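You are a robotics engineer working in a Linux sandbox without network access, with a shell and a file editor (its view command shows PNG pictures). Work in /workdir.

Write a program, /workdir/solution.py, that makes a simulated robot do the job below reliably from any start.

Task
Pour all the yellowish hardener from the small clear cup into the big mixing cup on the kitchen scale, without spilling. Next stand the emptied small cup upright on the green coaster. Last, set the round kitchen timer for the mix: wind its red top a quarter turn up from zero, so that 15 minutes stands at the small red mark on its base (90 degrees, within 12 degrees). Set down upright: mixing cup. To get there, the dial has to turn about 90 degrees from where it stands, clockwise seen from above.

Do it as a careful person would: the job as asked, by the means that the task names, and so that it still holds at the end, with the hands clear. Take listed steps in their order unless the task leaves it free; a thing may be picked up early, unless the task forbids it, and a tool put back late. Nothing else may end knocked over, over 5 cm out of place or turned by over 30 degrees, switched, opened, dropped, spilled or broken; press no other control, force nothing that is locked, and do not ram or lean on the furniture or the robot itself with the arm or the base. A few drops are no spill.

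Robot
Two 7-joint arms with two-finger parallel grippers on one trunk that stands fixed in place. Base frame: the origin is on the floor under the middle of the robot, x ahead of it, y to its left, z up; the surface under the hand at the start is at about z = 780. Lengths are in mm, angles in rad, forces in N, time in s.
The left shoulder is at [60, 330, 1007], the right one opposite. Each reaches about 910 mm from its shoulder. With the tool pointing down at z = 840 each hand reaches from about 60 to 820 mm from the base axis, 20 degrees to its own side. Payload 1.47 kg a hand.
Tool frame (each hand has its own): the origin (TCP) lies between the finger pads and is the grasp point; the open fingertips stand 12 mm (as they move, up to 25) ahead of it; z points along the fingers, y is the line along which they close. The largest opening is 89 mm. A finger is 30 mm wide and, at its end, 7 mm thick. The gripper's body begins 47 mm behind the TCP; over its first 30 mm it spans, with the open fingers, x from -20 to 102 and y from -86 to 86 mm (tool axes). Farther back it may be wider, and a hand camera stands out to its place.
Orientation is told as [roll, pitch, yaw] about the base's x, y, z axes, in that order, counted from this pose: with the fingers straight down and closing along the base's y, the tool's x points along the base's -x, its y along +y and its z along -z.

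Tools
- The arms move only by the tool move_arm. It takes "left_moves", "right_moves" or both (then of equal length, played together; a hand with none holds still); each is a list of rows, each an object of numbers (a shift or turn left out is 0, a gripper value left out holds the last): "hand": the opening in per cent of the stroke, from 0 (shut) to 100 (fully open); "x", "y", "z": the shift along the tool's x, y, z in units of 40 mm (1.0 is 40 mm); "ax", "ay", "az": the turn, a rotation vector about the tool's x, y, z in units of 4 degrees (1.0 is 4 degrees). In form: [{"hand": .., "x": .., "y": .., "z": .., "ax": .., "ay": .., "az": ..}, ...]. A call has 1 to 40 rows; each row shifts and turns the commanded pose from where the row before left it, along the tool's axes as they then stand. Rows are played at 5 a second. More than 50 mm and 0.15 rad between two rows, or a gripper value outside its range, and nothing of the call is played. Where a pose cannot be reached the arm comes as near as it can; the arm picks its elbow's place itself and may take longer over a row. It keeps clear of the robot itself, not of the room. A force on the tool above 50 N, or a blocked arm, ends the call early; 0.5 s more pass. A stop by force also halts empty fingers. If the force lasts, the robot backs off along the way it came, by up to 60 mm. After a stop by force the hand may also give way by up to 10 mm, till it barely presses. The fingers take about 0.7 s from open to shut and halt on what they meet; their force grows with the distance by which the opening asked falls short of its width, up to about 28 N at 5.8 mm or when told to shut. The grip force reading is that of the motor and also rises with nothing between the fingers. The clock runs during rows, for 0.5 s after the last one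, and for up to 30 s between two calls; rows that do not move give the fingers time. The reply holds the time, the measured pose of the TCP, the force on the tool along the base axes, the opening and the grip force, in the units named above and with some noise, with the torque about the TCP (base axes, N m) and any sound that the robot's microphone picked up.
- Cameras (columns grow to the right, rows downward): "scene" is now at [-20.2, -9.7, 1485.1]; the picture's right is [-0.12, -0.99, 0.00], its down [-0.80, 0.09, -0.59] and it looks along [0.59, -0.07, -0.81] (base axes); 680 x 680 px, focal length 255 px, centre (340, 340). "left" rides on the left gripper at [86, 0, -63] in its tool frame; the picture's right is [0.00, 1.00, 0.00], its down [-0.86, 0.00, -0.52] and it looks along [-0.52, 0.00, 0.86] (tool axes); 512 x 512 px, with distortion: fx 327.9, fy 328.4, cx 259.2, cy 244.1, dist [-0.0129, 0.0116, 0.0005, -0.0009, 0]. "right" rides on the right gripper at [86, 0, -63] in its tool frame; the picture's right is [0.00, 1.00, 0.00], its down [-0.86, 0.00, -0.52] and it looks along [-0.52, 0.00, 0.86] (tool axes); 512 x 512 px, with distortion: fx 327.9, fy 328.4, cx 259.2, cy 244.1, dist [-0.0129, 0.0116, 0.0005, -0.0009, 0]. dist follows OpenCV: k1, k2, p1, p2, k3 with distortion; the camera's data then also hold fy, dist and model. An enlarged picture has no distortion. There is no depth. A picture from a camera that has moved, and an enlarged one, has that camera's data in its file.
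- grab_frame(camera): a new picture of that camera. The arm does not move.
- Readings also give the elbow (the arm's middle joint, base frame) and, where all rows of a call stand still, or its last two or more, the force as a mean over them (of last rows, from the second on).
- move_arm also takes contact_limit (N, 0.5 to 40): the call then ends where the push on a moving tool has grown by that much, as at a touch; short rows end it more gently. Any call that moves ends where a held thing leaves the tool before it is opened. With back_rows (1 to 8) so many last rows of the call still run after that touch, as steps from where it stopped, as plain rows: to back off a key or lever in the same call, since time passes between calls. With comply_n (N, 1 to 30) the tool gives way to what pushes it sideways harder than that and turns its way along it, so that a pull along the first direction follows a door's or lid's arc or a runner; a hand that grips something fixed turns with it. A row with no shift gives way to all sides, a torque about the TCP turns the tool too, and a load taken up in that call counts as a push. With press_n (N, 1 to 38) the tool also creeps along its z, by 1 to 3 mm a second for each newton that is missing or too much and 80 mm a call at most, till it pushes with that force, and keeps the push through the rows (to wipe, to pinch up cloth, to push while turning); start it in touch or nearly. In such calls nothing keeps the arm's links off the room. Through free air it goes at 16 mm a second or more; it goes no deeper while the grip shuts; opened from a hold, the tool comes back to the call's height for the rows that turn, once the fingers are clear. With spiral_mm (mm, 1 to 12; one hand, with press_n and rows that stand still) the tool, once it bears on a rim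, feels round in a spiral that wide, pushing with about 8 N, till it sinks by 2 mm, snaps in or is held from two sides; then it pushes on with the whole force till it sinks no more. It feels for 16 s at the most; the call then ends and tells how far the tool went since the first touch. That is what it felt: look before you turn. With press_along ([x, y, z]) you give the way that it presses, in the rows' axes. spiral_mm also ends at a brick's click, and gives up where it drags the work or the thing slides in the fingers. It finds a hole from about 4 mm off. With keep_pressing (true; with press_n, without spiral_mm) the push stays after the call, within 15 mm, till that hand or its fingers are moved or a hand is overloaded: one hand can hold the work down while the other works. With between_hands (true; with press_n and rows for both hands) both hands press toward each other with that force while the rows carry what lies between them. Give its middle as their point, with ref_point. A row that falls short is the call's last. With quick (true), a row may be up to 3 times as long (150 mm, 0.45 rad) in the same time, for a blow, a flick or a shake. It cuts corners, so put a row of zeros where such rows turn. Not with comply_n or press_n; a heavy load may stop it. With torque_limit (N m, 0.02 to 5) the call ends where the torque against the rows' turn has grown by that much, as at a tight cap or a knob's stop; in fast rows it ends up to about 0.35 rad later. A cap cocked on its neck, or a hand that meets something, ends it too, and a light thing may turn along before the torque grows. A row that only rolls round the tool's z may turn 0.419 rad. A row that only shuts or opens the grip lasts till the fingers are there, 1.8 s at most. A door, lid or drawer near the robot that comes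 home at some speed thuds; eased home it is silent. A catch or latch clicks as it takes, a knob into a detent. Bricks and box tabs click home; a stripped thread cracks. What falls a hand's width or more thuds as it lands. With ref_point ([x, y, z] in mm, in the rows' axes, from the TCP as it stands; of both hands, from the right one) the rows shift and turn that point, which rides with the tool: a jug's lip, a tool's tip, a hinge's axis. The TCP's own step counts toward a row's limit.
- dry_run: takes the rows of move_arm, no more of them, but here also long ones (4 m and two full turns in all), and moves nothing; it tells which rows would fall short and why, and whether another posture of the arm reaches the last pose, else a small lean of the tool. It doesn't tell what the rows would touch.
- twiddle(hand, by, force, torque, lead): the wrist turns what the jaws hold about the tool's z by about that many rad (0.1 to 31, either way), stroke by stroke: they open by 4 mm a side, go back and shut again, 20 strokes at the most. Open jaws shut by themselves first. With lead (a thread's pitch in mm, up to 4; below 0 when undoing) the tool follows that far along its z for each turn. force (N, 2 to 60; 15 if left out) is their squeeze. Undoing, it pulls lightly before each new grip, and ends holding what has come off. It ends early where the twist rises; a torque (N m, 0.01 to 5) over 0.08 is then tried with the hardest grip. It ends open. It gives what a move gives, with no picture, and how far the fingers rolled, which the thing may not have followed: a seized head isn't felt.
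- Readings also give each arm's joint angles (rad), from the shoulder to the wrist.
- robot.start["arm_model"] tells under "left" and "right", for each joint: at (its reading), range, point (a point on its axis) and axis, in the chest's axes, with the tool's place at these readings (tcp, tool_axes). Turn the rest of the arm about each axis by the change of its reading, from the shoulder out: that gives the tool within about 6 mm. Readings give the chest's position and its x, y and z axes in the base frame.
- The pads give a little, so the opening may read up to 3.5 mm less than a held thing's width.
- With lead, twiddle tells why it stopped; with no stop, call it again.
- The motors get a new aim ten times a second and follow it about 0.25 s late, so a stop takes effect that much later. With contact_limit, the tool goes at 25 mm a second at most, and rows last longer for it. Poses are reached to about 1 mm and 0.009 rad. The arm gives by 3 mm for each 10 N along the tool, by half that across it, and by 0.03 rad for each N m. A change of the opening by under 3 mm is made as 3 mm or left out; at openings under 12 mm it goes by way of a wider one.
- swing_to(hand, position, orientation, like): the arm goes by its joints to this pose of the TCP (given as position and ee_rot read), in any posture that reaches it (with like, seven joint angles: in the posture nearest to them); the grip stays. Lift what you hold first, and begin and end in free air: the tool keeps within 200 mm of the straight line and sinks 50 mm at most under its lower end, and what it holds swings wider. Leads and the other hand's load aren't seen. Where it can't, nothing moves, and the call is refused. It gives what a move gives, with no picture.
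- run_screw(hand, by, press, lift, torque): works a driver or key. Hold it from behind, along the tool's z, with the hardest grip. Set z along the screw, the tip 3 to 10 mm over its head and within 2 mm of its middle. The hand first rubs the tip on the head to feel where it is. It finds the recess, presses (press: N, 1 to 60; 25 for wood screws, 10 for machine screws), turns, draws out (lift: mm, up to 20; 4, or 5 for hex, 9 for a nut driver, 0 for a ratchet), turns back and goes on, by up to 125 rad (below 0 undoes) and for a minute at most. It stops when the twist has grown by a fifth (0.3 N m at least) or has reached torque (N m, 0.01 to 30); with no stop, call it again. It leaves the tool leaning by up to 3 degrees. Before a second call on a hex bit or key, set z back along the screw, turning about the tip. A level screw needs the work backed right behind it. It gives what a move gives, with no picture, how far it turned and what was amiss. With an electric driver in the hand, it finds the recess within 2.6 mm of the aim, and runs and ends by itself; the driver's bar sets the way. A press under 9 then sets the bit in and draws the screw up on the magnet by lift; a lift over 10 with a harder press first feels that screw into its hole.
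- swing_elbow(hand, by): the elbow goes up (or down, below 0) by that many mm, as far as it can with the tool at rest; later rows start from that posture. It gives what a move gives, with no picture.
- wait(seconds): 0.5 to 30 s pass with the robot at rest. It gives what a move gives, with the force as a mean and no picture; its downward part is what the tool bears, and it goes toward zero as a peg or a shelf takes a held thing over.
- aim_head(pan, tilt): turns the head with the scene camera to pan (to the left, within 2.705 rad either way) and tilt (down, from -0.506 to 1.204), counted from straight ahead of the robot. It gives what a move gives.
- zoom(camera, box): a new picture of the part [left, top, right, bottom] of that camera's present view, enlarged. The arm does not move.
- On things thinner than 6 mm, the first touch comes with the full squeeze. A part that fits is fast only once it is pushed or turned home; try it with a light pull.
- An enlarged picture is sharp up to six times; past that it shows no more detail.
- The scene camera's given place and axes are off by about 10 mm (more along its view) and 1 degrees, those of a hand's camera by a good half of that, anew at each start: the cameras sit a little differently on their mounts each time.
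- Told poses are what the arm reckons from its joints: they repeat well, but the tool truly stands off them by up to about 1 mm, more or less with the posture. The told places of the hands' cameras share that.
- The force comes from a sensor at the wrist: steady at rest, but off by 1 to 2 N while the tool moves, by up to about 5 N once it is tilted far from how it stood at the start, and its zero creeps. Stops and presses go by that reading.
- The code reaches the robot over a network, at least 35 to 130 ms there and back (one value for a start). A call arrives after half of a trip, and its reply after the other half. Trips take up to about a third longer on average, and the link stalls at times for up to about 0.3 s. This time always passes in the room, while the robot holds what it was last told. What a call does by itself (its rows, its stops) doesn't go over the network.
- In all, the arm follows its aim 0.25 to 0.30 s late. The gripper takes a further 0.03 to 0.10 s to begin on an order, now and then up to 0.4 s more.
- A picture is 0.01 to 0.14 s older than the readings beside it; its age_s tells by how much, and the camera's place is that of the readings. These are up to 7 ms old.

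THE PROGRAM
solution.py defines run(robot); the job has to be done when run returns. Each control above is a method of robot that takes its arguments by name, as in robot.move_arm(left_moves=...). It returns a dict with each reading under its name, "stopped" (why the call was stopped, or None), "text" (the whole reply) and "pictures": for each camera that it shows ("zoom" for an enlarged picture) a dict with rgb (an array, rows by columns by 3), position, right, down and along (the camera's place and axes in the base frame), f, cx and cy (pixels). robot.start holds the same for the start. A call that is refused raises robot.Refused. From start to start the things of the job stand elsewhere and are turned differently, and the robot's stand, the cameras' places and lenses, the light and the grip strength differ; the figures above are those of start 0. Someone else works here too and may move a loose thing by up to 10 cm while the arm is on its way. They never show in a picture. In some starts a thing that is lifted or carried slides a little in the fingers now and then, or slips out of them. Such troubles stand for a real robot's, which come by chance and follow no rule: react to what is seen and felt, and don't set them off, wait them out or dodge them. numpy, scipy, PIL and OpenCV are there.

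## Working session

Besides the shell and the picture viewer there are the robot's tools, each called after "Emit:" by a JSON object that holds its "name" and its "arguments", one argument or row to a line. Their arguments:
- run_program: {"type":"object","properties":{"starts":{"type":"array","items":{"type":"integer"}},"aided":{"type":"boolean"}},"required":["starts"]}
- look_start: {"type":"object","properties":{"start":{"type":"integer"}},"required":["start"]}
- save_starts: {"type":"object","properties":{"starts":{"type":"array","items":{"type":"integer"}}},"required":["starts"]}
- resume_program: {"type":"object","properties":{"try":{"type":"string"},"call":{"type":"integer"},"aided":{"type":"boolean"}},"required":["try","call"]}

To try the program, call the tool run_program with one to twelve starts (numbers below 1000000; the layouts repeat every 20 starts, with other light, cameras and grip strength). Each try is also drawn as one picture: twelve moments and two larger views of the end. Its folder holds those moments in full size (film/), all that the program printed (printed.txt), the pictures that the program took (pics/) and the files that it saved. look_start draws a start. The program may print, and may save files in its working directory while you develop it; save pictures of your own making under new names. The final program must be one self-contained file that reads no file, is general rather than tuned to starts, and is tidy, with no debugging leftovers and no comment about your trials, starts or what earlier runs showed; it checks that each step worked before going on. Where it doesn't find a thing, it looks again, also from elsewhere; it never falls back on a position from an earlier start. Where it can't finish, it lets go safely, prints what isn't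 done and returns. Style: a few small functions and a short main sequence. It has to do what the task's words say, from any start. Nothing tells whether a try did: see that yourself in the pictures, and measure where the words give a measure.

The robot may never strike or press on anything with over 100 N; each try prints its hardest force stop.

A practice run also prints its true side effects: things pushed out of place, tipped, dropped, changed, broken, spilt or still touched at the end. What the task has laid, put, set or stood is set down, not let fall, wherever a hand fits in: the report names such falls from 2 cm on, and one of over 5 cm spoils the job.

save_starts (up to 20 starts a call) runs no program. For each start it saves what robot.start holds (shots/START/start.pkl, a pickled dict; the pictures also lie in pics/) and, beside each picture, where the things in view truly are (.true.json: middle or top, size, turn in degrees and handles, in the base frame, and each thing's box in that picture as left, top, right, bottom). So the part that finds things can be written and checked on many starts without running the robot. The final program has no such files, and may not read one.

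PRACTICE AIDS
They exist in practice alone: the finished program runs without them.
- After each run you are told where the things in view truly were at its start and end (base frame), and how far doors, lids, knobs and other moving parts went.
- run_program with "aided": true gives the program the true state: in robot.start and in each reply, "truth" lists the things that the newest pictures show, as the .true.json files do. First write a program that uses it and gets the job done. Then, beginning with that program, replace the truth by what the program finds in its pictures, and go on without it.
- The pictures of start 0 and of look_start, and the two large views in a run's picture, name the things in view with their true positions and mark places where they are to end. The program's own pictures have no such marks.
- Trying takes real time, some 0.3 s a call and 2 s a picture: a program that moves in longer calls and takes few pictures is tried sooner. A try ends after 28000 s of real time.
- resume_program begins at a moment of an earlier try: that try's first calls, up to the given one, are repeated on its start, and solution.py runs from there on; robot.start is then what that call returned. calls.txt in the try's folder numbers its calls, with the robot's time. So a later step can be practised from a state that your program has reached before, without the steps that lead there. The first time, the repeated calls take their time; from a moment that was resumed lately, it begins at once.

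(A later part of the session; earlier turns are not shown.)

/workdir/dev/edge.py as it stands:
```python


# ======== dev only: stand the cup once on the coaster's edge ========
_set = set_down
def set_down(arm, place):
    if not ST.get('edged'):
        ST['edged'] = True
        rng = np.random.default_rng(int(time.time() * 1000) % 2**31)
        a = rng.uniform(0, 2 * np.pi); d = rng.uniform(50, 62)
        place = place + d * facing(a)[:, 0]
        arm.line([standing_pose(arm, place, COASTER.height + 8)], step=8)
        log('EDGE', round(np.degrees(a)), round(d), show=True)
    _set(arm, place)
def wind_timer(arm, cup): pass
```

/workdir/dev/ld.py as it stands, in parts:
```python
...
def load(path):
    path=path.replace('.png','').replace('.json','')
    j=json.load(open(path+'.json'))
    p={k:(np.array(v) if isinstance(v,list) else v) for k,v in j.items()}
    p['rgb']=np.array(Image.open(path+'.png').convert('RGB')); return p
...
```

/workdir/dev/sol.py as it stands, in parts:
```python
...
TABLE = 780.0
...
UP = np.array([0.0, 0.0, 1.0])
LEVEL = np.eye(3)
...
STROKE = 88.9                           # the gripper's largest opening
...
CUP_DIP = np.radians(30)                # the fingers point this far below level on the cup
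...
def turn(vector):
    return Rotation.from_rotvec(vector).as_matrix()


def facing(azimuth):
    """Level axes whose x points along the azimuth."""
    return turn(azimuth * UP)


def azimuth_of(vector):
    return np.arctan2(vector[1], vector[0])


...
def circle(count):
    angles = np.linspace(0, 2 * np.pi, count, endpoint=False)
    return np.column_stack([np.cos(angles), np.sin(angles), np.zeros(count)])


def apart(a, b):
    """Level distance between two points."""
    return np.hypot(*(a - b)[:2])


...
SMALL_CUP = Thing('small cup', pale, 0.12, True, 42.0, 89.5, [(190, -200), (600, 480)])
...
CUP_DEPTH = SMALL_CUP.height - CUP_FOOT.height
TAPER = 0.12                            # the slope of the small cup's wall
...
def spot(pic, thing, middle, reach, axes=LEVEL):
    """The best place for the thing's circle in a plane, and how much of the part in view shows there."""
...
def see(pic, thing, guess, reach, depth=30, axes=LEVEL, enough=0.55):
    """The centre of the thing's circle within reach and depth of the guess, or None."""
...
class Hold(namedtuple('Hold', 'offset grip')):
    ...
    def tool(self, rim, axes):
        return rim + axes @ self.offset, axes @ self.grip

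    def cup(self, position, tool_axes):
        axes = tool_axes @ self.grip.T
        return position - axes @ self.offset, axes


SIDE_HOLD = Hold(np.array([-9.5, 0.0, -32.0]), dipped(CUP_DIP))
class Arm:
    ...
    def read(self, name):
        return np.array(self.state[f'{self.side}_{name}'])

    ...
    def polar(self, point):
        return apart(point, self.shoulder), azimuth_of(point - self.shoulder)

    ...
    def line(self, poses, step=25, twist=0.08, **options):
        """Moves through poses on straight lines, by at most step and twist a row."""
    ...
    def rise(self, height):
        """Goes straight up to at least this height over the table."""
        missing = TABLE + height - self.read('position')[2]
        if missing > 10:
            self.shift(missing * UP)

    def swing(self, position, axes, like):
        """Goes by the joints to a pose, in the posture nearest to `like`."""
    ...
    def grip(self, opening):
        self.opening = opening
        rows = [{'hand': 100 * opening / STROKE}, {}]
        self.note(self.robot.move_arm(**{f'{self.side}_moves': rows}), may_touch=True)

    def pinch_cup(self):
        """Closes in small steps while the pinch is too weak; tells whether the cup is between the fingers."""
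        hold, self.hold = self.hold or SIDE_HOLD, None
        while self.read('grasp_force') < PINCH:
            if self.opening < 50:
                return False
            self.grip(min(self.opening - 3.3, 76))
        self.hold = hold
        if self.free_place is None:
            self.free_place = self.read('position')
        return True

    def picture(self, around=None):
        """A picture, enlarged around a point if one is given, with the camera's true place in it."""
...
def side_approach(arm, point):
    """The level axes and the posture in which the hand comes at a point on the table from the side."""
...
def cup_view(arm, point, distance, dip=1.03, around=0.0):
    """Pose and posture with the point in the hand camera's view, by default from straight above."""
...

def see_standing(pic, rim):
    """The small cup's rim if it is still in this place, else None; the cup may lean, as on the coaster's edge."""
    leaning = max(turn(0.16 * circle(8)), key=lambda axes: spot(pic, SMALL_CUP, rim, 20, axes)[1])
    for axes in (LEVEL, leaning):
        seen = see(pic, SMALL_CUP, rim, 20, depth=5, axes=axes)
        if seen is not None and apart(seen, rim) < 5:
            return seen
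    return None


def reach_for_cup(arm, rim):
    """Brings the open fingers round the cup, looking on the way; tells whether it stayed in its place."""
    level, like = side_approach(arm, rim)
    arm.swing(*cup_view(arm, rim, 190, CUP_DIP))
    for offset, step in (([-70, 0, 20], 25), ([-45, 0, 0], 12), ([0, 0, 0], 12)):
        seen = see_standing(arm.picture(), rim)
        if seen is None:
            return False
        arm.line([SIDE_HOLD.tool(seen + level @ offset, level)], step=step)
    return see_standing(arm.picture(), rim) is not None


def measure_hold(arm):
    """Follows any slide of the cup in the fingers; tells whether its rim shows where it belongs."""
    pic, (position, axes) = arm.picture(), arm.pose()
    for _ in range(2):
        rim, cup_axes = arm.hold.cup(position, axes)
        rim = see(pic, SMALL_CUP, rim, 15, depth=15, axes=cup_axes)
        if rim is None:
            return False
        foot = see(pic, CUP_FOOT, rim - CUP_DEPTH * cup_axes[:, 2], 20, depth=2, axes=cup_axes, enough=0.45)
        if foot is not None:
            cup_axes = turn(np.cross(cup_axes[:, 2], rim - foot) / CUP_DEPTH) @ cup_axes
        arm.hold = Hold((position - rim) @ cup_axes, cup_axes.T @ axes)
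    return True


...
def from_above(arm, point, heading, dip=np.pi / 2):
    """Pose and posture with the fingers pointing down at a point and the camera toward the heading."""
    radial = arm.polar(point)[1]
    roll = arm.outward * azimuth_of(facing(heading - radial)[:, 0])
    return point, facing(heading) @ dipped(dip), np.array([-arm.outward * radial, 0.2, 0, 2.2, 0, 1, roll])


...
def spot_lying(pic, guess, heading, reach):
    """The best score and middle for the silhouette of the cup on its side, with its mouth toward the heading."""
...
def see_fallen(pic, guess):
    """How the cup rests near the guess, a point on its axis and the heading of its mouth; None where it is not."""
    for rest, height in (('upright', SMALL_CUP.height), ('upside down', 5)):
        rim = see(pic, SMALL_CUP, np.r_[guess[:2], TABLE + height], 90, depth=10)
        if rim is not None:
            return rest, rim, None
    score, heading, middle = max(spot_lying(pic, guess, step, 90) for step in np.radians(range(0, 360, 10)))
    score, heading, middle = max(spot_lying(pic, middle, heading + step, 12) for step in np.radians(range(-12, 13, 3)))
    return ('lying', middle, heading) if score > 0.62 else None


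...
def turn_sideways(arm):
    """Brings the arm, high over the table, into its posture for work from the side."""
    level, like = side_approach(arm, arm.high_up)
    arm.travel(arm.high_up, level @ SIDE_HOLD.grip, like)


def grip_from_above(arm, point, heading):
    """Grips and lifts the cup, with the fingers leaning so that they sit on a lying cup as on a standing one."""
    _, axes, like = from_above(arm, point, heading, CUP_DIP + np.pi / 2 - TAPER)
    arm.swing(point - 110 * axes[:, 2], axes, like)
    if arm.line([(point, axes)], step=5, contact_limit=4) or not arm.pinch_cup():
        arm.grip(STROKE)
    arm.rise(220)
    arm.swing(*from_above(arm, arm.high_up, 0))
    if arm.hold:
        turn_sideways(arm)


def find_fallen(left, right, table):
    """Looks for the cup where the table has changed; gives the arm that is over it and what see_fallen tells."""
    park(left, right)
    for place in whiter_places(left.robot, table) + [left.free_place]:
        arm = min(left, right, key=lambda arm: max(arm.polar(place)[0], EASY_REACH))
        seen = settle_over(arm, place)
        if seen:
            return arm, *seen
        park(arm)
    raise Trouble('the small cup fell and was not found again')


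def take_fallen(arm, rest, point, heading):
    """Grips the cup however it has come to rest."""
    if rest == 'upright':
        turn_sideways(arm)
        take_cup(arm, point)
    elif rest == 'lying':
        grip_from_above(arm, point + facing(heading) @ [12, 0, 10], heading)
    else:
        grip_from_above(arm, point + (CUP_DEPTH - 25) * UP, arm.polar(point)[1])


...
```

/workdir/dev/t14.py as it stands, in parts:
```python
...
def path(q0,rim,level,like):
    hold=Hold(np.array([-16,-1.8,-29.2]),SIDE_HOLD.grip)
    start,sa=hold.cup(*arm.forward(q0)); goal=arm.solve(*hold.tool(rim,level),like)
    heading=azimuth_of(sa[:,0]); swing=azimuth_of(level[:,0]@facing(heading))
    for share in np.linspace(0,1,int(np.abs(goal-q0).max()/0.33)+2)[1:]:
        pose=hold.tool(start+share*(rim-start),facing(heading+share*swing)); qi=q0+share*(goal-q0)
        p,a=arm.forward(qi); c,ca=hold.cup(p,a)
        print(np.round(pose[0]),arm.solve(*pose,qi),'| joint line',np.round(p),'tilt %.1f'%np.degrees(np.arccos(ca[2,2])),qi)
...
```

View /workdir/runs/037_start7/film.png

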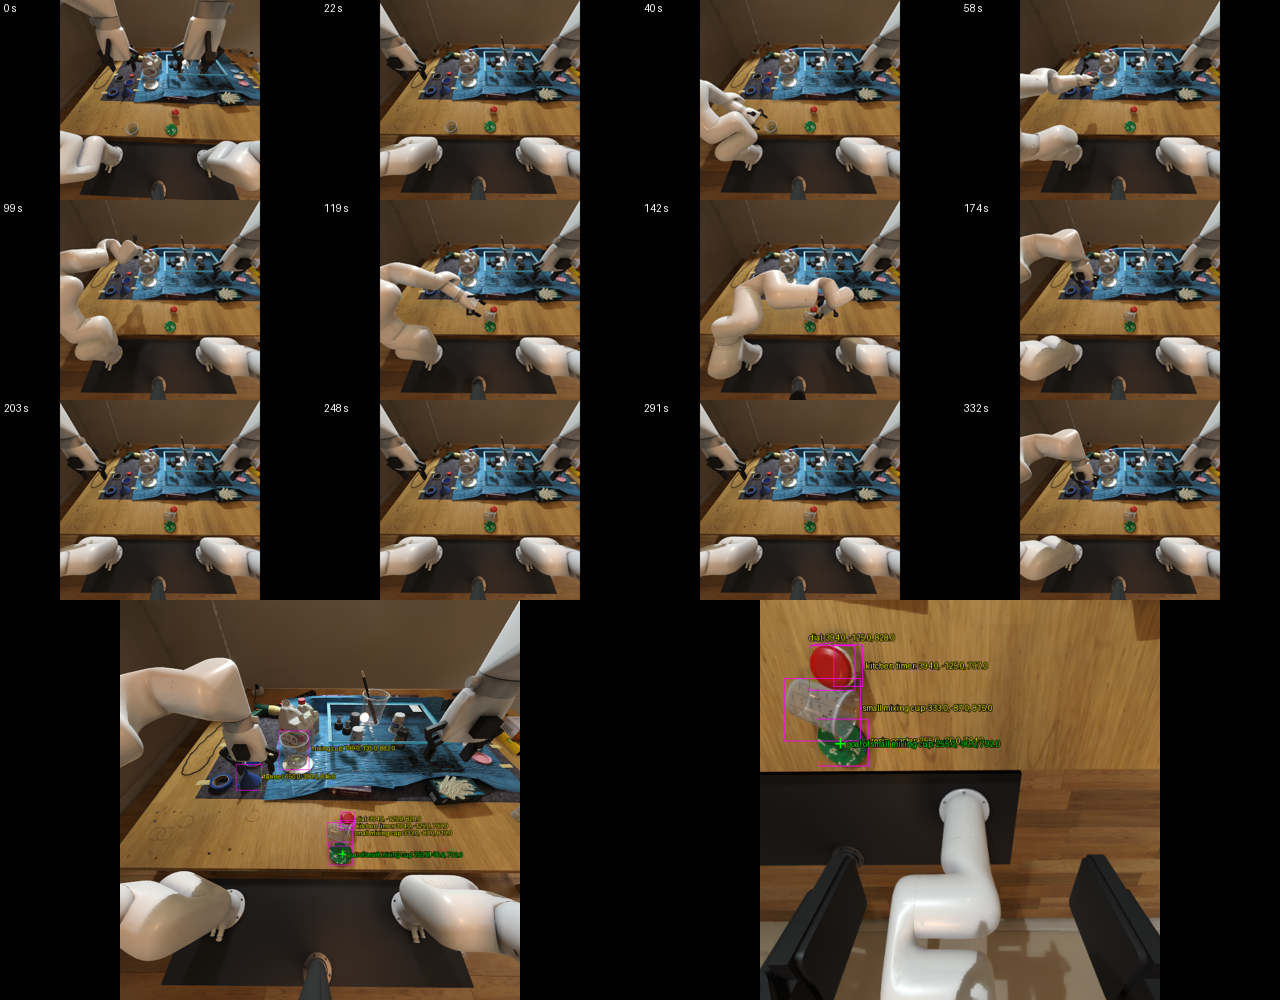

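```bash
cd /workdir && cat > dev/lean2.py <<'EOF'
import sys, json, re, glob, time, numpy as np
from PIL import Image
sys.path.insert(0,'dev')
from sol import *
np.set_printoptions(precision=1, suppress=True, linewidth=160)
def ld(f,m):
    j=json.load(open(f[:-4]+'.json')); p={k:(np.array(v) if isinstance(v,list) else v) for k,v in j.items()}
    p['rgb']=np.asarray(Image.open(f).convert('RGB'))
    told = np.column_stack([p['right'], p['down'], p['along']])
    r,d,a=(told@turn(m[3:])).T
    return dict(p,position=p['position']+told@m[:3],right=r,down=d,along=a)
def A(pic,rim):
    return max(turn(0.21*circle(16)),key=lambda axes: spot(pic,SMALL_CUP,rim,20,axes)[1])
def B(pic,rim):
    axes=LEVEL
    for step in (0.2,0.1,0.05):
        axes=max([axes,*turn(step*circle(8))@axes],key=lambda axes: spot(pic,SMALL_CUP,rim,20,axes)[1])
    return axes
for s in (0,2,11,16):
    d=f'runs/037_start{s}'; L=open(d+'/log.txt').read()
    m=re.search(r'SURVEY small cup.*mount (\[.*?\]) (\[.*?\])',L); m=np.r_[eval(m[1]),np.radians(eval(m[2]))]
    tops=[np.array(eval(x)) for x in re.findall(r'SEE small cup 130 (\[.*?\])',L)]; top=tops[1]
    print('start',s,'top',top,re.search(r'EDGE.*',L)[0],re.search(r'FALLEN.*(true.*)',L)[1])
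    fs=sorted(glob.glob(d+'/pics/*_left.png')); fs=[f for f in fs if int(f[-12:-9])>135]
    n=0
    for f in fs:
        p=ld(f,m)
        if p['along'][2]<-0.95 or n>=4: continue
        n+=1
        out=[]
        for F in (lambda *a:LEVEL,A,B):
            t=time.time(); ax=F(p,top); c=see(p,SMALL_CUP,top,20,depth=5,axes=ax)
            sc=max(spot(p,SMALL_CUP,top+z*ax[:,2],20,ax)[1] for z in (-5,0,5))
            out.append('%.2f %s lean %.0f@%.0f'%(sc,None if c is None else c-top,np.degrees(np.arccos(min(ax[2,2],1))),np.degrees(azimuth_of(ax[:,2]))%360))
        print('  ',f[-12:-9],'d=%.0f'%np.linalg.norm(p['position']-top),' | '.join(out),'%.1fs'%(time.time()-t))
EOF
python dev/lean2.py
```

```text
start 0 top [321.2  17.9 868.5] EDGE 45 58 true [314.0, 12.0, 830.0] 12
   151 d=185 0.59 [0.9 1.5 7.2] lean 0@0 | 0.99 [0.8 0.7 2.3] lean 12@68 | 1.00 [0.6 0.6 0.7] lean 16@75 0.5s
   153 d=135 0.44 None lean 0@0 | 0.75 [0.8 1.1 2.5] lean 12@68 | 0.95 [1.4 0.8 1.1] lean 16@60 0.5s
   160 d=187 0.58 [0.9 1.7 7.5] lean 0@0 | 0.97 [1.6 0.8 3.7] lean 12@45 | 0.99 [1.  0.7 0.6] lean 17@69 0.5s
   162 d=134 0.45 None lean 0@0 | 0.75 [1.  1.4 2.7] lean 12@68 | 0.97 [1.8 0.7 1. ] lean 16@60 0.5s
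start 2 top [298.   47.6 870.5] EDGE 245 60 true [302.0, 52.0, 830.0] 12
   136 d=199 0.71 [1.7 0.3 4.4] lean 0@0 | 0.99 [-0.1 -1.6  2.2] lean 12@247 | 1.00 [-0.3 -1.6  1. ] lean 14@255 0.5s
   138 d=198 0.71 [1.5 0.3 4.2] lean 0@0 | 0.98 [-0.3 -1.7  2.3] lean 12@247 | 0.99 [-0.4 -1.7  1.6] lean 13@253 0.5s
   154 d=179 0.46 None lean 0@0 | 0.74 [-1.2 -0.8  4.2] lean 12@225 | 0.88 [-0.5 -3.6  0.4] lean 10@237 0.6s
   156 d=114 0.28 None lean 0@0 | 0.52 None lean 12@225 | 0.61 [-0.7 -5.   0.2] lean 10@237 0.5s
start 11 top [397.2 -20.3 870.1] EDGE 329 62 true [391.0, -18.0, 831.0] 13
   136 d=206 0.65 [ 1.9 -0.9  8.3] lean 0@0 | 0.99 [ 1.5 -0.3  2.3] lean 12@315 | 1.00 [ 1.  -0.9  0.9] lean 19@296 0.5s
   152 d=185 0.50 None lean 0@0 | 1.00 [ 1.3 -1.8  2. ] lean 12@338 | 1.00 [ 1.1 -2.   1.4] lean 11@339 0.5s
   154 d=121 0.31 None lean 0@0 | 0.81 [ 1.2 -1.9  2.2] lean 12@338 | 0.80 [ 0.4 -1.7  0.7] lean 10@348 0.6s
   161 d=185 0.48 None lean 0@0 | 1.00 [ 1.1 -2.   1.9] lean 12@338 | 1.00 [ 1.3 -2.5  0.2] lean 12@346 0.6s
start 16 top [356.4 -60.4 870.6] EDGE 263 53 true [359.0, -50.0, 831.0] 14
   149 d=187 0.48 None lean 0@0 | 0.91 [-0.3 -2.5  0.5] lean 12@270 | 0.94 [-0.4 -2.8 -0.1] lean 11@270 0.6s
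   151 d=123 0.32 None lean 0@0 | 0.66 [-1.9 -0.1  1.8] lean 12@247 | 0.71 [-0.5 -3.9 -0.9] lean 12@256 0.6s
   158 d=187 0.47 None lean 0@0 | 0.89 [-0.2 -2.5  0.7] lean 12@270 | 0.93 [-0.8 -1.9  1.1] lean 12@256 0.6s
   161 d=122 0.27 None lean 0@0 | 0.63 [-1.9 -0.7  1.1] lean 12@247 | 0.70 [-0.5 -3.8 -1. ] lean 12@256 0.6s
```

```bash
cd /workdir && python - <<'EOF'
s=open('dev/sol.py').read()
def rep(a,b,new):
    global s
    s=s[:s.index(a)]+new+s[s.index(b):]
rep("def see_standing(pic, rim):","def measure_hold(arm):",'''def see_standing(pic, rim):
    """The small cup's rim if it is still in this place, else None; the cup may lean, as on the coaster's edge."""
    axes = max([LEVEL, *turn(0.2 * circle(16))], key=lambda axes: spot(pic, SMALL_CUP, rim, 20, axes)[1])
    seen = see(pic, SMALL_CUP, rim, 20, depth=5, axes=axes)
    return seen if seen is not None and apart(seen, rim) < 5 else None


def reach_for_cup(arm, rim):
    """Brings the open fingers round the cup, looking on the way; tells whether it stayed in its place."""
    level, like = side_approach(arm, rim)
    arm.swing(*cup_view(arm, rim, 190, CUP_DIP))
    for offset, step in (([-70, 0, 20], 25), ([-45, 0, 0], 12), ([0, 0, 0], 12)):
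        rim = see_standing(arm.picture(), rim)
        if rim is None:
            return False
        arm.line([SIDE_HOLD.tool(rim + level @ offset, level)], step=step)
    return see_standing(arm.picture(), rim) is not None


''')
rep("def grip_from_above(arm, point, heading):","def find_fallen(",'''def grip_from_above(arm, points, heading):
    """Grips and lifts the cup at the first of the points where nothing is in the fingers' way.

    The fingers lean so that they sit on a lying cup as on a standing one."""
    for point in points:
        _, axes, like = from_above(arm, point, heading, CUP_DIP + np.pi / 2 - TAPER)
        arm.rise(140)
        arm.swing(point - 110 * axes[:, 2], axes, like)
        if not arm.line([(point, axes)], step=5, contact_limit=4):
            if not arm.pinch_cup():
                arm.grip(STROKE)
            break
    arm.rise(220)
    arm.swing(*from_above(arm, arm.high_up, 0))
    if arm.hold:
        turn_sideways(arm)


''')
s=s.replace("grip_from_above(arm, point + facing(heading) @ [12, 0, 10], heading)","grip_from_above(arm, [point + facing(heading) @ [along, 0, 10] for along in (12, -36, 36)], heading)")
s=s.replace("grip_from_above(arm, point + (CUP_DEPTH - 25) * UP, arm.polar(point)[1])","grip_from_above(arm, [point + (CUP_DEPTH - 25) * UP], arm.polar(point)[1])")
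s=s.replace("self.grip(min(self.opening - 3.3, 76))","self.grip(self.opening - 3.25)")
open('dev/sol.py','w').write(s)
e=open('dev/edge.py').read().replace("a = rng.uniform(0, 2 * np.pi)","a = rng.uniform(-1.9, 1.9) if place[0] < 300 else rng.uniform(0, 2 * np.pi)")
open('dev/edge.py','w').write(e)
EOF
diff dev/final_v6.py dev/sol.py | grep -c '^[<>]'; cat dev/sol.py dev/wrap.py dev/edge.py > solution.py
```

```text
40
```

Emit:
{"name": "run_program", "arguments": {
  "starts": [0,2,5,11,16,18],
  "aided": true
}}

```text
start 0: the program ran to its end; ended at 157 s after 132 calls; force stops 0; side effects: none; picture: runs/038_start0/film.png
truly, at the start (base frame, mm): small mixing cup middle [294.0, 117.0, 825.0], turned -168.0 degrees; mixing cup middle [799.0, 135.0, 882.0], turned 75.0 degrees; resin coaster middle [267.0, -35.0, 784.0], turned 167.0 degrees; dial middle [261.0, -160.0, 828.0], turned to 0.0 degrees (shut 0.0, open 355.0)
truly, at the end (base frame, mm): small mixing cup middle [294.0, 23.0, 831.0], turned -171.0 degrees; mixing cup middle [799.0, 135.0, 882.0], turned 75.0 degrees; resin coaster middle [267.0, -35.0, 784.0], turned 167.0 degrees; dial middle [261.0, -160.0, 828.0], turned to 0.0 degrees (shut 0.0, open 355.0)
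truly, parts that move: dial turns from 0 (shut) to 355 (open) degrees: 0 at the start, 0 to 0 on the way, 0 at the end; power key slides from 0 (shut) to 2 (open) mm: -0 at the start, -0 to -0 on the way, -0 at the end; tare key slides from 0 (shut) to 2 (open) mm: -0 at the start, -0 to -0 on the way, -0 at the end
 97 113.9 EDGE 65 55
102 121.8 SEE small cup 40 None score 0.13 err None 0.0s
Once more: the cup does not stand on the coaster.
Not done: stand the small cup on the coaster, set the timer (the small cup fell and was not found again).
slides 0

start 2: the program ran to its end; ended at 171 s after 134 calls; force stops 0; side effects: none; picture: runs/038_start2/film.png
truly, at the start (base frame, mm): small mixing cup middle [224.0, 263.0, 825.0], turned -83.0 degrees; mixing cup middle [799.0, 135.0, 882.0], turned 75.0 degrees; resin coaster middle [331.0, 113.0, 784.0], turned 107.0 degrees; dial middle [427.0, -5.0, 828.0], turned to 0.0 degrees (shut 0.0, open 355.0); kitchen timer middle [427.0, -5.0, 797.0], turned 96.0 degrees
truly, at the end (base frame, mm): small mixing cup middle [370.0, 165.0, 831.0], turned -65.0 degrees; mixing cup middle [799.0, 135.0, 882.0], turned 75.0 degrees; resin coaster middle [331.0, 113.0, 784.0], turned 107.0 degrees; dial middle [427.0, -5.0, 828.0], turned to 0.0 degrees (shut 0.0, open 355.0)
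truly, parts that move: dial turns from 0 (shut) to 355 (open) degrees: 0 at the start, 0 to 0 on the way, 0 at the end; power key slides from 0 (shut) to 2 (open) mm: -0 at the start, -0 to -0 on the way, -0 at the end; tare key slides from 0 (shut) to 2 (open) mm: -0 at the start, -0 to -0 on the way, -0 at the end
 98 124.1 EDGE 50 51
103 132.7 SEE small cup 40 None score 0.14 err None 0.1s
Once more: the cup does not stand on the coaster.
Not done: stand the small cup on the coaster, set the timer (the small cup fell and was not found again).
slides 1

start 5: the program ran to its end; ended at 204 s after 183 calls; force stops 0; side effects: none; picture: runs/038_start5/film.png
truly, at the start (base frame, mm): small mixing cup middle [423.0, 158.0, 825.0], turned -161.0 degrees; mixing cup middle [799.0, 85.0, 882.0], turned 75.0 degrees; resin coaster middle [234.0, 184.0, 784.0], turned 180.0 degrees; dial middle [283.0, -405.0, 828.0], turned to 0.0 degrees (shut 0.0, open 355.0)
truly, at the end (base frame, mm): small mixing cup middle [234.0, 184.0, 834.0], turned -179.0 degrees; mixing cup middle [799.0, 85.0, 882.0], turned 75.0 degrees; resin coaster middle [234.0, 184.0, 784.0], turned 180.0 degrees; dial middle [283.0, -405.0, 828.0], turned to 0.0 degrees (shut 0.0, open 355.0); kitchen timer middle [283.0, -405.0, 797.0], turned 50.0 degrees
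truly, parts that move: dial turns from 0 (shut) to 355 (open) degrees: 0 at the start, 0 to 0 on the way, 0 at the end; power key slides from 0 (shut) to 2 (open) mm: -0 at the start, -0 to -0 on the way, -0 at the end; tare key slides from 0 (shut) to 2 (open) mm: -0 at the start, -0 to -0 on the way, -0 at the end
 97 113.3 EDGE -38 61
103 121.5 SEE small cup 40 None score 0.16 err None 0.0s
Once more: the cup does not stand on the coaster.
121 139.2 FALLEN [255.0, 165.0, 820.0] upright [290.5, 135.7, 875.1] None 0.00 true [287.0, 143.0, 830.0] 13
slides 1

start 11: the program ran to its end; ended at 221 s after 184 calls; force stops 0; side effects: none; picture: runs/038_start11/film.png
truly, at the start (base frame, mm): small mixing cup middle [277.0, 240.0, 825.0], turned -134.0 degrees; mixing cup middle [799.0, 135.0, 882.0], turned 75.0 degrees; resin coaster middle [331.0, 9.0, 784.0], turned -143.0 degrees; dial middle [304.0, -245.0, 828.0], turned to 0.0 degrees (shut 0.0, open 355.0); kitchen timer middle [304.0, -245.0, 797.0], turned -123.0 degrees
truly, at the end (base frame, mm): small mixing cup middle [332.0, 9.0, 834.0], turned -166.0 degrees; mixing cup middle [799.0, 135.0, 882.0], turned 75.0 degrees; resin coaster middle [331.0, 9.0, 784.0], turned -143.0 degrees; dial middle [304.0, -245.0, 828.0], turned to 0.0 degrees (shut 0.0, open 355.0); kitchen timer middle [304.0, -245.0, 797.0], turned -123.0 degrees
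truly, parts that move: dial turns from 0 (shut) to 355 (open) degrees: 0 at the start, 0 to 0 on the way, 0 at the end; power key slides from 0 (shut) to 2 (open) mm: -0 at the start, -0 to -0 on the way, -0 at the end; tare key slides from 0 (shut) to 2 (open) mm: -0 at the start, -0 to -0 on the way, -0 at the end
 98 121.2 EDGE 41 60
103 129.3 SEE small cup 40 None score 0.15 err None 0.0s
Once more: the cup does not stand on the coaster.
119 145.9 FALLEN [375.0, 45.0, 820.0] upright [386.3, 63.3, 870.5] None 0.00 true [382.0, 57.0, 830.0] 11
135 163.6 MOVED small mixing cup [382.0, 57.0, 830.0] [437.0, 22.0, 825.0] tilt 0
135 163.6 SEE small cup 20 None score 0.16 err None 0.0s
slides 0

start 16: the program ran to its end; ended at 164 s after 135 calls; force stops 0; side effects: none; picture: runs/038_start16/film.png
truly, at the start (base frame, mm): small mixing cup middle [359.0, 275.0, 825.0], turned -66.0 degrees; mixing cup middle [799.0, 185.0, 882.0], turned 75.0 degrees; resin coaster middle [367.0, 13.0, 784.0], turned -166.0 degrees; dial middle [322.0, -120.0, 828.0], turned to 0.0 degrees (shut 0.0, open 355.0)
truly, at the end (base frame, mm): small mixing cup middle [344.0, 71.0, 831.0], turned -92.0 degrees; mixing cup middle [799.0, 185.0, 882.0], turned 75.0 degrees; resin coaster middle [367.0, 13.0, 784.0], turned -166.0 degrees; dial middle [322.0, -120.0, 828.0], turned to 0.0 degrees (shut 0.0, open 355.0)
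truly, parts that move: dial turns from 0 (shut) to 355 (open) degrees: 0 at the start, 0 to 0 on the way, 0 at the end; power key slides from 0 (shut) to 2 (open) mm: -0 at the start, -0 to -0 on the way, -0 at the end; tare key slides from 0 (shut) to 2 (open) mm: -0 at the start, -0 to -0 on the way, -0 at the end
 96 113.5 EDGE 113 52
101 121.6 SEE small cup 40 None score 0.13 err None 0.0s
Once more: the cup does not stand on the coaster.
Not done: stand the small cup on the coaster, set the timer (the small cup fell and was not found again).
slides 0

start 18: the program ran to its end; ended at 207 s after 183 calls; force stops 0; side effects: none; picture: runs/038_start18/film.png
truly, at the start (base frame, mm): small mixing cup middle [375.0, 300.0, 825.0], turned -63.0 degrees; mixing cup middle [799.0, 185.0, 882.0], turned 75.0 degrees; resin coaster middle [283.0, 144.0, 784.0], turned -130.0 degrees; dial middle [419.0, -177.0, 828.0], turned to 0.0 degrees (shut 0.0, open 355.0)
truly, at the end (base frame, mm): small mixing cup middle [284.0, 143.0, 834.0], turned -104.0 degrees; mixing cup middle [799.0, 185.0, 882.0], turned 75.0 degrees; resin coaster middle [283.0, 144.0, 784.0], turned -130.0 degrees; dial middle [419.0, -177.0, 828.0], turned to 0.0 degrees (shut 0.0, open 355.0); kitchen timer middle [419.0, -177.0, 797.0], turned 174.0 degrees
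truly, parts that move: dial turns from 0 (shut) to 355 (open) degrees: 0 at the start, 0 to 0 on the way, 0 at the end; power key slides from 0 (shut) to 2 (open) mm: -0 at the start, -0 to -0 on the way, -0 at the end; tare key slides from 0 (shut) to 2 (open) mm: -0 at the start, -0 to -0 on the way, -0 at the end
 98 115.9 STOP stopped in row 8 (left hand): the held thing left th
Once more: the cup slipped out of the fingers.
123 143.6 FALLEN [306.0, 111.0, 820.0] upright [336.8, 96.3, 875.8] None 0.00 true [330.0, 101.0, 831.0] 14
slides 1
```

```bash
cd /workdir && cp dev/final_v6.py solution.py; for s in 0 2 16; do echo == $s; sed -n '/EDGE/,$p' runs/038_start$s/log.txt | grep -E "FALLEN|SEE" | cut -c1-150; done; echo == 18;  sed -n '/SLID/,$p' runs/038_start18/log.txt | grep -vE "swing_to|foot" | cut -c1-150 | head -44; ls runs/038_start0/*.pkl
```

```text
== 0
102 121.8 SEE small cup 40 None score 0.13 err None 0.0s
102 121.8 SEE coaster 40 [266.1, -36.6, 778.5] score 0.84 err [-0.9, -1.6, -10.5] 0.0s
118 137.8 SEE small cup 90 None score 0.47 err None 0.1s
118 137.8 SEE small cup 90 None score 0.19 err None 0.1s
118 137.8 FALLEN [276.0, 27.0, 820.0] None None None 0.63 true [294.0, 23.0, 831.0] 13
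124 145.0 SEE small cup 90 None score 0.36 err None 0.1s
124 145.0 SEE small cup 90 None score 0.14 err None 0.1s
124 145.0 FALLEN [363.0, 51.0, 820.0] None None None 0.58 true [294.0, 23.0, 831.0] 13
129 152.8 SEE small cup 90 None score 0.18 err None 0.2s
129 152.8 SEE small cup 90 None score 0.10 err None 0.1s
129 152.8 FALLEN [298.2, 127.0, 836.0] None None None 0.59 true [294.0, 23.0, 831.0] 13
== 2
103 132.7 SEE small cup 40 None score 0.14 err None 0.1s
103 132.7 SEE coaster 40 [329.4, 115.8, 778.5] score 0.83 err [-1.6, 2.8, -10.5] 0.0s
120 149.9 SEE small cup 90 None score 0.47 err None 0.1s
120 149.9 SEE small cup 90 None score 0.20 err None 0.1s
120 149.9 FALLEN [357.0, 141.0, 820.0] None None None 0.61 true [370.0, 165.0, 831.0] 13
125 156.3 SEE small cup 90 None score 0.46 err None 0.2s
125 156.3 SEE small cup 90 None score 0.12 err None 0.1s
125 156.3 FALLEN [429.0, 195.0, 820.0] None None None 0.58 true [370.0, 165.0, 831.0] 13
130 164.5 SEE small cup 90 None score 0.17 err None 0.1s
130 164.5 SEE small cup 90 None score 0.06 err None 0.1s
130 164.5 FALLEN [223.8, 273.3, 838.3] None None None 0.55 true [370.0, 165.0, 831.0] 13
== 16
101 121.6 SEE small cup 40 None score 0.13 err None 0.0s
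101 121.6 SEE coaster 40 [365.9, 11.1, 780.1] score 0.82 err [-1.1, -1.9, -8.9] 0.0s
117 139.2 SEE small cup 90 None score 0.39 err None 0.1s
117 139.2 SEE small cup 90 None score 0.25 err None 0.1s
117 139.2 FALLEN [348.0, 57.0, 820.0] None None None 0.61 true [344.0, 71.0, 831.0] 14
122 146.1 SEE small cup 90 None score 0.28 err None 0.1s
122 146.1 SEE small cup 90 None score 0.16 err None 0.1s
122 146.1 FALLEN [432.0, 90.0, 820.0] None None None 0.54 true [344.0, 71.0, 831.0] 14
127 153.1 SEE small cup 90 None score 0.15 err None 0.1s
127 153.1 SEE small cup 90 None score 0.06 err None 0.1s
127 153.1 FALLEN [285.0, 246.0, 820.0] None None None 0.40 true [344.0, 71.0, 831.0] 14
132 159.6 SEE small cup 90 None score 0.10 err None 0.1s
132 159.6 SEE small cup 90 None score 0.07 err None 0.1s
132 159.6 FALLEN [354.3, 283.6, 837.2] None None None 0.41 true [344.0, 71.0, 831.0] 14
== 18
 81  98.1 SLID [3.0, 1.0, -2.0] tilt 1 [793.0, 239.0, 1127.0]
 81  98.1 SEE small cup 15 [794.4, 242.1, 1169.7] score 0.79 err [1.4, 3.1, -3.3] 0.2s
 81  98.1 SEE small cup 15 [794.5, 241.6, 1169.5] score 0.80 err [1.5, 2.6, -3.5] 0.2s
 81  98.1 HOLD [-14.2, -2.2, -39.4] [-0.1, 8.3, -0.2] true [1.9, 1.2, 12.9] 1
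 84 100.0 HEAD coaster [282.0, 155.0, 789.0] 0.98 err [-1.0, 11.0, 0.0]
 91 107.6 SEE small cup 15 [293.6, 214.4, 979.6] score 0.99 err [-0.4, 0.4, -2.4] 0.2s
 91 107.6 SEE small cup 15 [293.8, 214.4, 979.6] score 1.00 err [-0.2, 0.4, -2.4] 0.2s
 91 107.6 HOLD [-13.9, 1.0, -39.4] [-0.7, 8.1, -0.1] true [2.4, 0.4, 14.3] 0
 92 107.6 SEE small cup 15 [294.1, 214.4, 979.5] score 1.00 err [0.1, 0.4, -2.5] 0.2s
 92 107.6 SEE small cup 15 [294.1, 214.4, 979.5] score 1.00 err [0.1, 0.4, -2.5] 0.3s
 92 107.6 HOLD [-13.9, 0.7, -39.3] [-0.6, 8.1, -0.1] true [2.4, 0.4, 14.3] 0
 93 107.6 SEE coaster 130 [282.7, 143.4, 784.2] score 0.86 err [-0.3, -0.6, -4.8] 0.2s
 94 111.5 move_arm left [286.9, 154.1, 855.4] w 71.1 g 4.8 F [-0.2, -0.3, 0.9] q [-0.57, 0.61, 0.33, 2.47, -2.22, -1.04, 0.18] 
 95 111.5 SEE small cup 15 [282.3, 139.8, 894.3] score 1.00 err [-0.7, -1.2, -4.7] 0.2s
 95 111.5 SEE small cup 15 [282.3, 139.8, 894.2] score 1.00 err [-0.7, -1.2, -4.8] 0.3s
 95 111.5 HOLD [-13.5, 0.8, -39.3] [-0.6, 7.9, -0.1] true [2.5, 0.4, 13.9] 3
 96 111.5 SEE coaster 25 [282.6, 143.8, 784.8] score 0.71 err [-0.4, -0.2, -4.2] 0.1s
 97 113.4 move_arm left [286.5, 155.4, 847.2] w 71.1 g 5.1 F [-0.2, -0.4, 1.2] q [-0.57, 0.64, 0.32, 2.46, -2.22, -1.02, 0.17] 
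 98 115.9 move_arm left [343.5, 169.1, 848.1] w 69.2 g 0.1 F [-0.5, -0.5, 1.7] q [-0.64, 0.64, 0.32, 2.45, -2.05, -1.0, 0.15] 
 98 115.9 STOP stopped in row 8 (left hand): the held thing left th
 99 116.9 move_arm left [343.5, 169.0, 848.2] w 66.5 g 0.1 F [-0.5, -0.3, 1.5] q [-0.64, 0.64, 0.32, 2.45, -2.05, -1.0, 0.14] 
100 117.9 move_arm left [343.5, 169.0, 848.2] w 63.1 g 0.1 F [-0.6, -0.2, 1.7] q [-0.64, 0.64, 0.32, 2.45, -2.05, -1.0, 0.14] 
101 118.9 move_arm left [343.5, 169.0, 848.2] w 59.3 g 0.1 F [-0.6, -0.2, 1.6] q [-0.64, 0.64, 0.32, 2.45, -2.05, -1.0, 0.14] 
102 119.9 move_arm left [343.5, 169.0, 848.2] w 56.2 g 0.0 F [-0.4, -0.5, 1.7] q [-0.64, 0.64, 0.32, 2.45, -2.05, -1.0, 0.14] 
103 121.0 move_arm left [343.5, 169.0, 848.2] w 53.2 g 0.2 F [-0.6, -0.2, 1.5] q [-0.64, 0.64, 0.32, 2.45, -2.05, -1.0, 0.14] 
104 122.0 move_arm left [343.5, 169.0, 848.2] w 49.0 g 0.1 F [-0.3, -0.3, 1.6] q [-0.64, 0.64, 0.32, 2.45, -2.05, -1.0, 0.14] 
105 123.4 move_arm left [343.5, 169.0, 848.2] w 88.9 g 0.1 F [-0.5, -0.2, 1.7] q [-0.64, 0.64, 0.32, 2.45, -2.05, -1.0, 0.14] 
106 125.4 move_arm left [343.0, 169.1, 999.9] w 88.9 g 0.0 F [-0.7, -0.2, 1.5] q [-0.62, 0.14, 0.36, 2.44, -2.06, -1.32, 0.56] 
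123 143.6 SEE small cup 90 [336.8, 96.3, 875.8] score 0.97 err [6.8, -4.7, -12.2] 0.2s
123 143.6 FALLEN [306.0, 111.0, 820.0] upright [336.8, 96.3, 875.8] None 0.00 true [330.0, 101.0, 831.0] 14
125 145.0 SEE small cup 90 [338.4, 95.6, 878.8] score 0.92 err [8.4, -5.4, -9.2] 0.2s
125 145.0 FALLEN [336.8, 96.3, 875.8] upright [338.4, 95.6, 878.8] None 0.00 true [330.0, 101.0, 831.0] 14
135 156.7 move_arm left [400.0, 200.3, 1106.3] w 88.9 g 0.1 F [-0.8, 0.0, 1.5] q [-0.48, -0.05, 0.18, 2.15, -2.06, -1.39, 1.07] 
137 158.0 SEE small cup 130 [337.0, 95.9, 868.7] score 1.00 err [7.0, -5.1, -19.3] 0.3s
139 160.2 SEE small cup 20 [337.7, 93.6, 870.9] score 0.96 err [7.7, -7.4, -17.1] 0.2s
140 161.9 move_arm left [347.8, 171.6, 859.1] w 88.9 g 0.1 F [-0.5, -0.2, 1.0] q [-0.5, 0.55, 0.26, 2.37, -2.15, -1.05, 0.31] 
141 161.9 SEE small cup 20 [337.0, 94.2, 872.1] score 0.86 err [7.0, -6.8, -15.9] 0.2s
142 163.9 move_arm left [343.6, 147.9, 840.1] w 88.9 g 0.0 F [-0.3, -0.5, 1.5] q [-0.47, 0.6, 0.28, 2.39, -2.09, -0.97, 0.27] 
143 163.9 SEE small cup 20 [336.9, 93.6, 871.6] score 0.96 err [6.9, -7.4, -16.4] 0.2s
144 165.8 move_arm left [337.7, 103.4, 839.9] w 88.9 g 0.0 F [-0.3, -0.3, 1.2] q [-0.45, 0.6, 0.38, 2.43, -1.98, -0.89, 0.25] 
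145 165.8 SEE small cup 20 [338.3, 96.7, 872.0] score 0.86 err [8.3, -4.3, -16.0] 0.2s
146 167.3 move_arm left [338.1, 103.6, 840.0] w 85.9 g 0.1 F [-0.2, -0.3, 2.4] q [-0.45, 0.6, 0.38, 2.43, -1.98, -0.89, 0.25] 
147 168.4 move_arm left [338.1, 103.6, 840.0] w 82.8 g 0.0 F [-0.8, -0.2, 1.4] q [-0.45, 0.6, 0.38, 2.43, -1.98, -0.89, 0.25] 
148 169.4 move_arm left [338.1, 103.6, 840.0] w 78.7 g 0.0 F [-0.4, -0.3, 1.3] q [-0.45, 0.6, 0.38, 2.43, -1.98, -0.89, 0.25] 
runs/038_start0/fallen_118.pkl
runs/038_start0/fallen_124.pkl
runs/038_start0/fallen_129.pkl
runs/038_start0/view_116.pkl
```

```bash
cd /workdir && python - <<'EOF'
s=open('dev/sol.py').read()
def rep(a,b,new):
    global s
    s=s[:s.index(a)]+new+s[s.index(b):]
rep("def see_standing(pic, rim):","def measure_hold(arm):",'''def see_standing(pic, guess, reach):
    """The small cup's rim within reach of the guess, or None; the cup may lean, as on the coaster's edge."""
    near = spot(pic, SMALL_CUP, guess, reach + 10)[0]
    axes = max([LEVEL, *turn(0.2 * circle(16))], key=lambda axes: spot(pic, SMALL_CUP, near, 15, axes)[1])
    rim = see(pic, SMALL_CUP, near, 15, depth=10, axes=axes)
    return rim if rim is not None and apart(rim, guess) < reach else None


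def reach_for_cup(arm, rim):
    """Brings the open fingers round the cup, looking on the way; tells whether it stayed in its place."""
    level, like = side_approach(arm, rim)
    arm.swing(*cup_view(arm, rim, 190, CUP_DIP))
    for offset, step in (([-70, 0, 20], 25), ([-45, 0, 0], 12), ([0, 0, 0], 12)):
        rim = see_standing(arm.picture(), rim, 5)
        if rim is None:
            return False
        arm.line([SIDE_HOLD.tool(rim + level @ offset, level)], step=step)
    return see_standing(arm.picture(), rim, 5) is not None


''')
a="rim = see(pic, SMALL_CUP, np.r_[guess[:2], TABLE + height], 90, depth=10)"
assert a in s
s=s.replace(a,"rim = see_standing(pic, np.r_[guess[:2], TABLE + height], 110)")
open('dev/sol.py','w').write(s)
EOF
cat > dev/fl.py <<'EOF'
import sys, glob, pickle, numpy as np, importlib
from multiprocessing import Pool
sys.path.insert(0,'dev')
import sol, final_v6
np.set_printoptions(precision=0, suppress=True, linewidth=160)
def f(n):
    pic,guess,t=pickle.load(open(n,'rb'))
    a,b=final_v6.see_fallen(pic,guess),sol.see_fallen(pic,guess)
    fm=lambda r: None if r is None else (r[0],r[1].round().tolist())
    same=(a is None)==(b is None) and (a is None or (a[0]==b[0] and sol.apart(a[1],b[1])<3))
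    return same, f"{n[5:]} {fm(a)} -> {fm(b)} true {t.get('centre')} {t.get('tilt')}", b and b[0]
fs=sorted(glob.glob('runs/*/fallen_*.pkl')); print(len(fs))
with Pool(4) as p: R=p.map(f,fs)
import collections; print(collections.Counter(r[2] for r in R if r[0]))
for r in R:
    if not r[0]: print(r[1])
EOF
time OMP_NUM_THREADS=1 python dev/fl.py
```

```text
190
Counter({'lying': 91, None: 46, 'upright': 28, 'upside down': 15})
020_start18/fallen_99.pkl ('upside down', [647.0, 584.0, 795.0]) -> ('lying', [624.0, 582.0, 815.0]) true [799.0, 189.0, 840.0] 85
022_start14/fallen_191.pkl ('upside down', [491.0, -4.0, 796.0]) -> ('upside down', [457.0, 23.0, 787.0]) true [493.0, 1.0, 830.0] 171
022_start14/fallen_209.pkl ('upside down', [487.0, -10.0, 797.0]) -> ('upside down', [452.0, 18.0, 782.0]) true [489.0, -5.0, 830.0] 171
038_start0/fallen_118.pkl None -> ('upright', [298.0, 34.0, 870.0]) true [294.0, 23.0, 831.0] 13
038_start0/fallen_124.pkl None -> ('upright', [299.0, 33.0, 872.0]) true [294.0, 23.0, 831.0] 13
038_start0/fallen_129.pkl None -> ('upright', [299.0, 33.0, 872.0]) true [294.0, 23.0, 831.0] 13
038_start16/fallen_117.pkl None -> ('upright', [338.0, 80.0, 870.0]) true [344.0, 71.0, 831.0] 14
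038_start16/fallen_122.pkl None -> ('upright', [334.0, 81.0, 867.0]) true [344.0, 71.0, 831.0] 14
038_start2/fallen_120.pkl None -> ('upright', [375.0, 176.0, 870.0]) true [370.0, 165.0, 831.0] 13
038_start2/fallen_125.pkl None -> ('upright', [373.0, 175.0, 870.0]) true [370.0, 165.0, 831.0] 13
real	3m27.331s
user	5m36.230s
sys	1m5.961s
```

```bash
cd /workdir && python - <<'EOF'
s=open('dev/sol.py').read()
a=s[s.index("    for rest, height in (('upright'"):s.index("    score, heading, middle = max(spot_lying(pic, guess")]
s=s.replace(a,'''    rim = see_standing(pic, np.r_[guess[:2], TABLE + SMALL_CUP.height], 110)
    if rim is not None:
        return 'upright', rim, None
    rim = see(pic, SMALL_CUP, np.r_[guess[:2], TABLE + 5], 90, depth=10)
    if rim is not None:
        return 'upside down', rim, None
''')
open('dev/sol.py','w').write(s)
EOF
cat dev/sol.py dev/wrap.py dev/edge.py > solution.py
```

```text
(no output)
```

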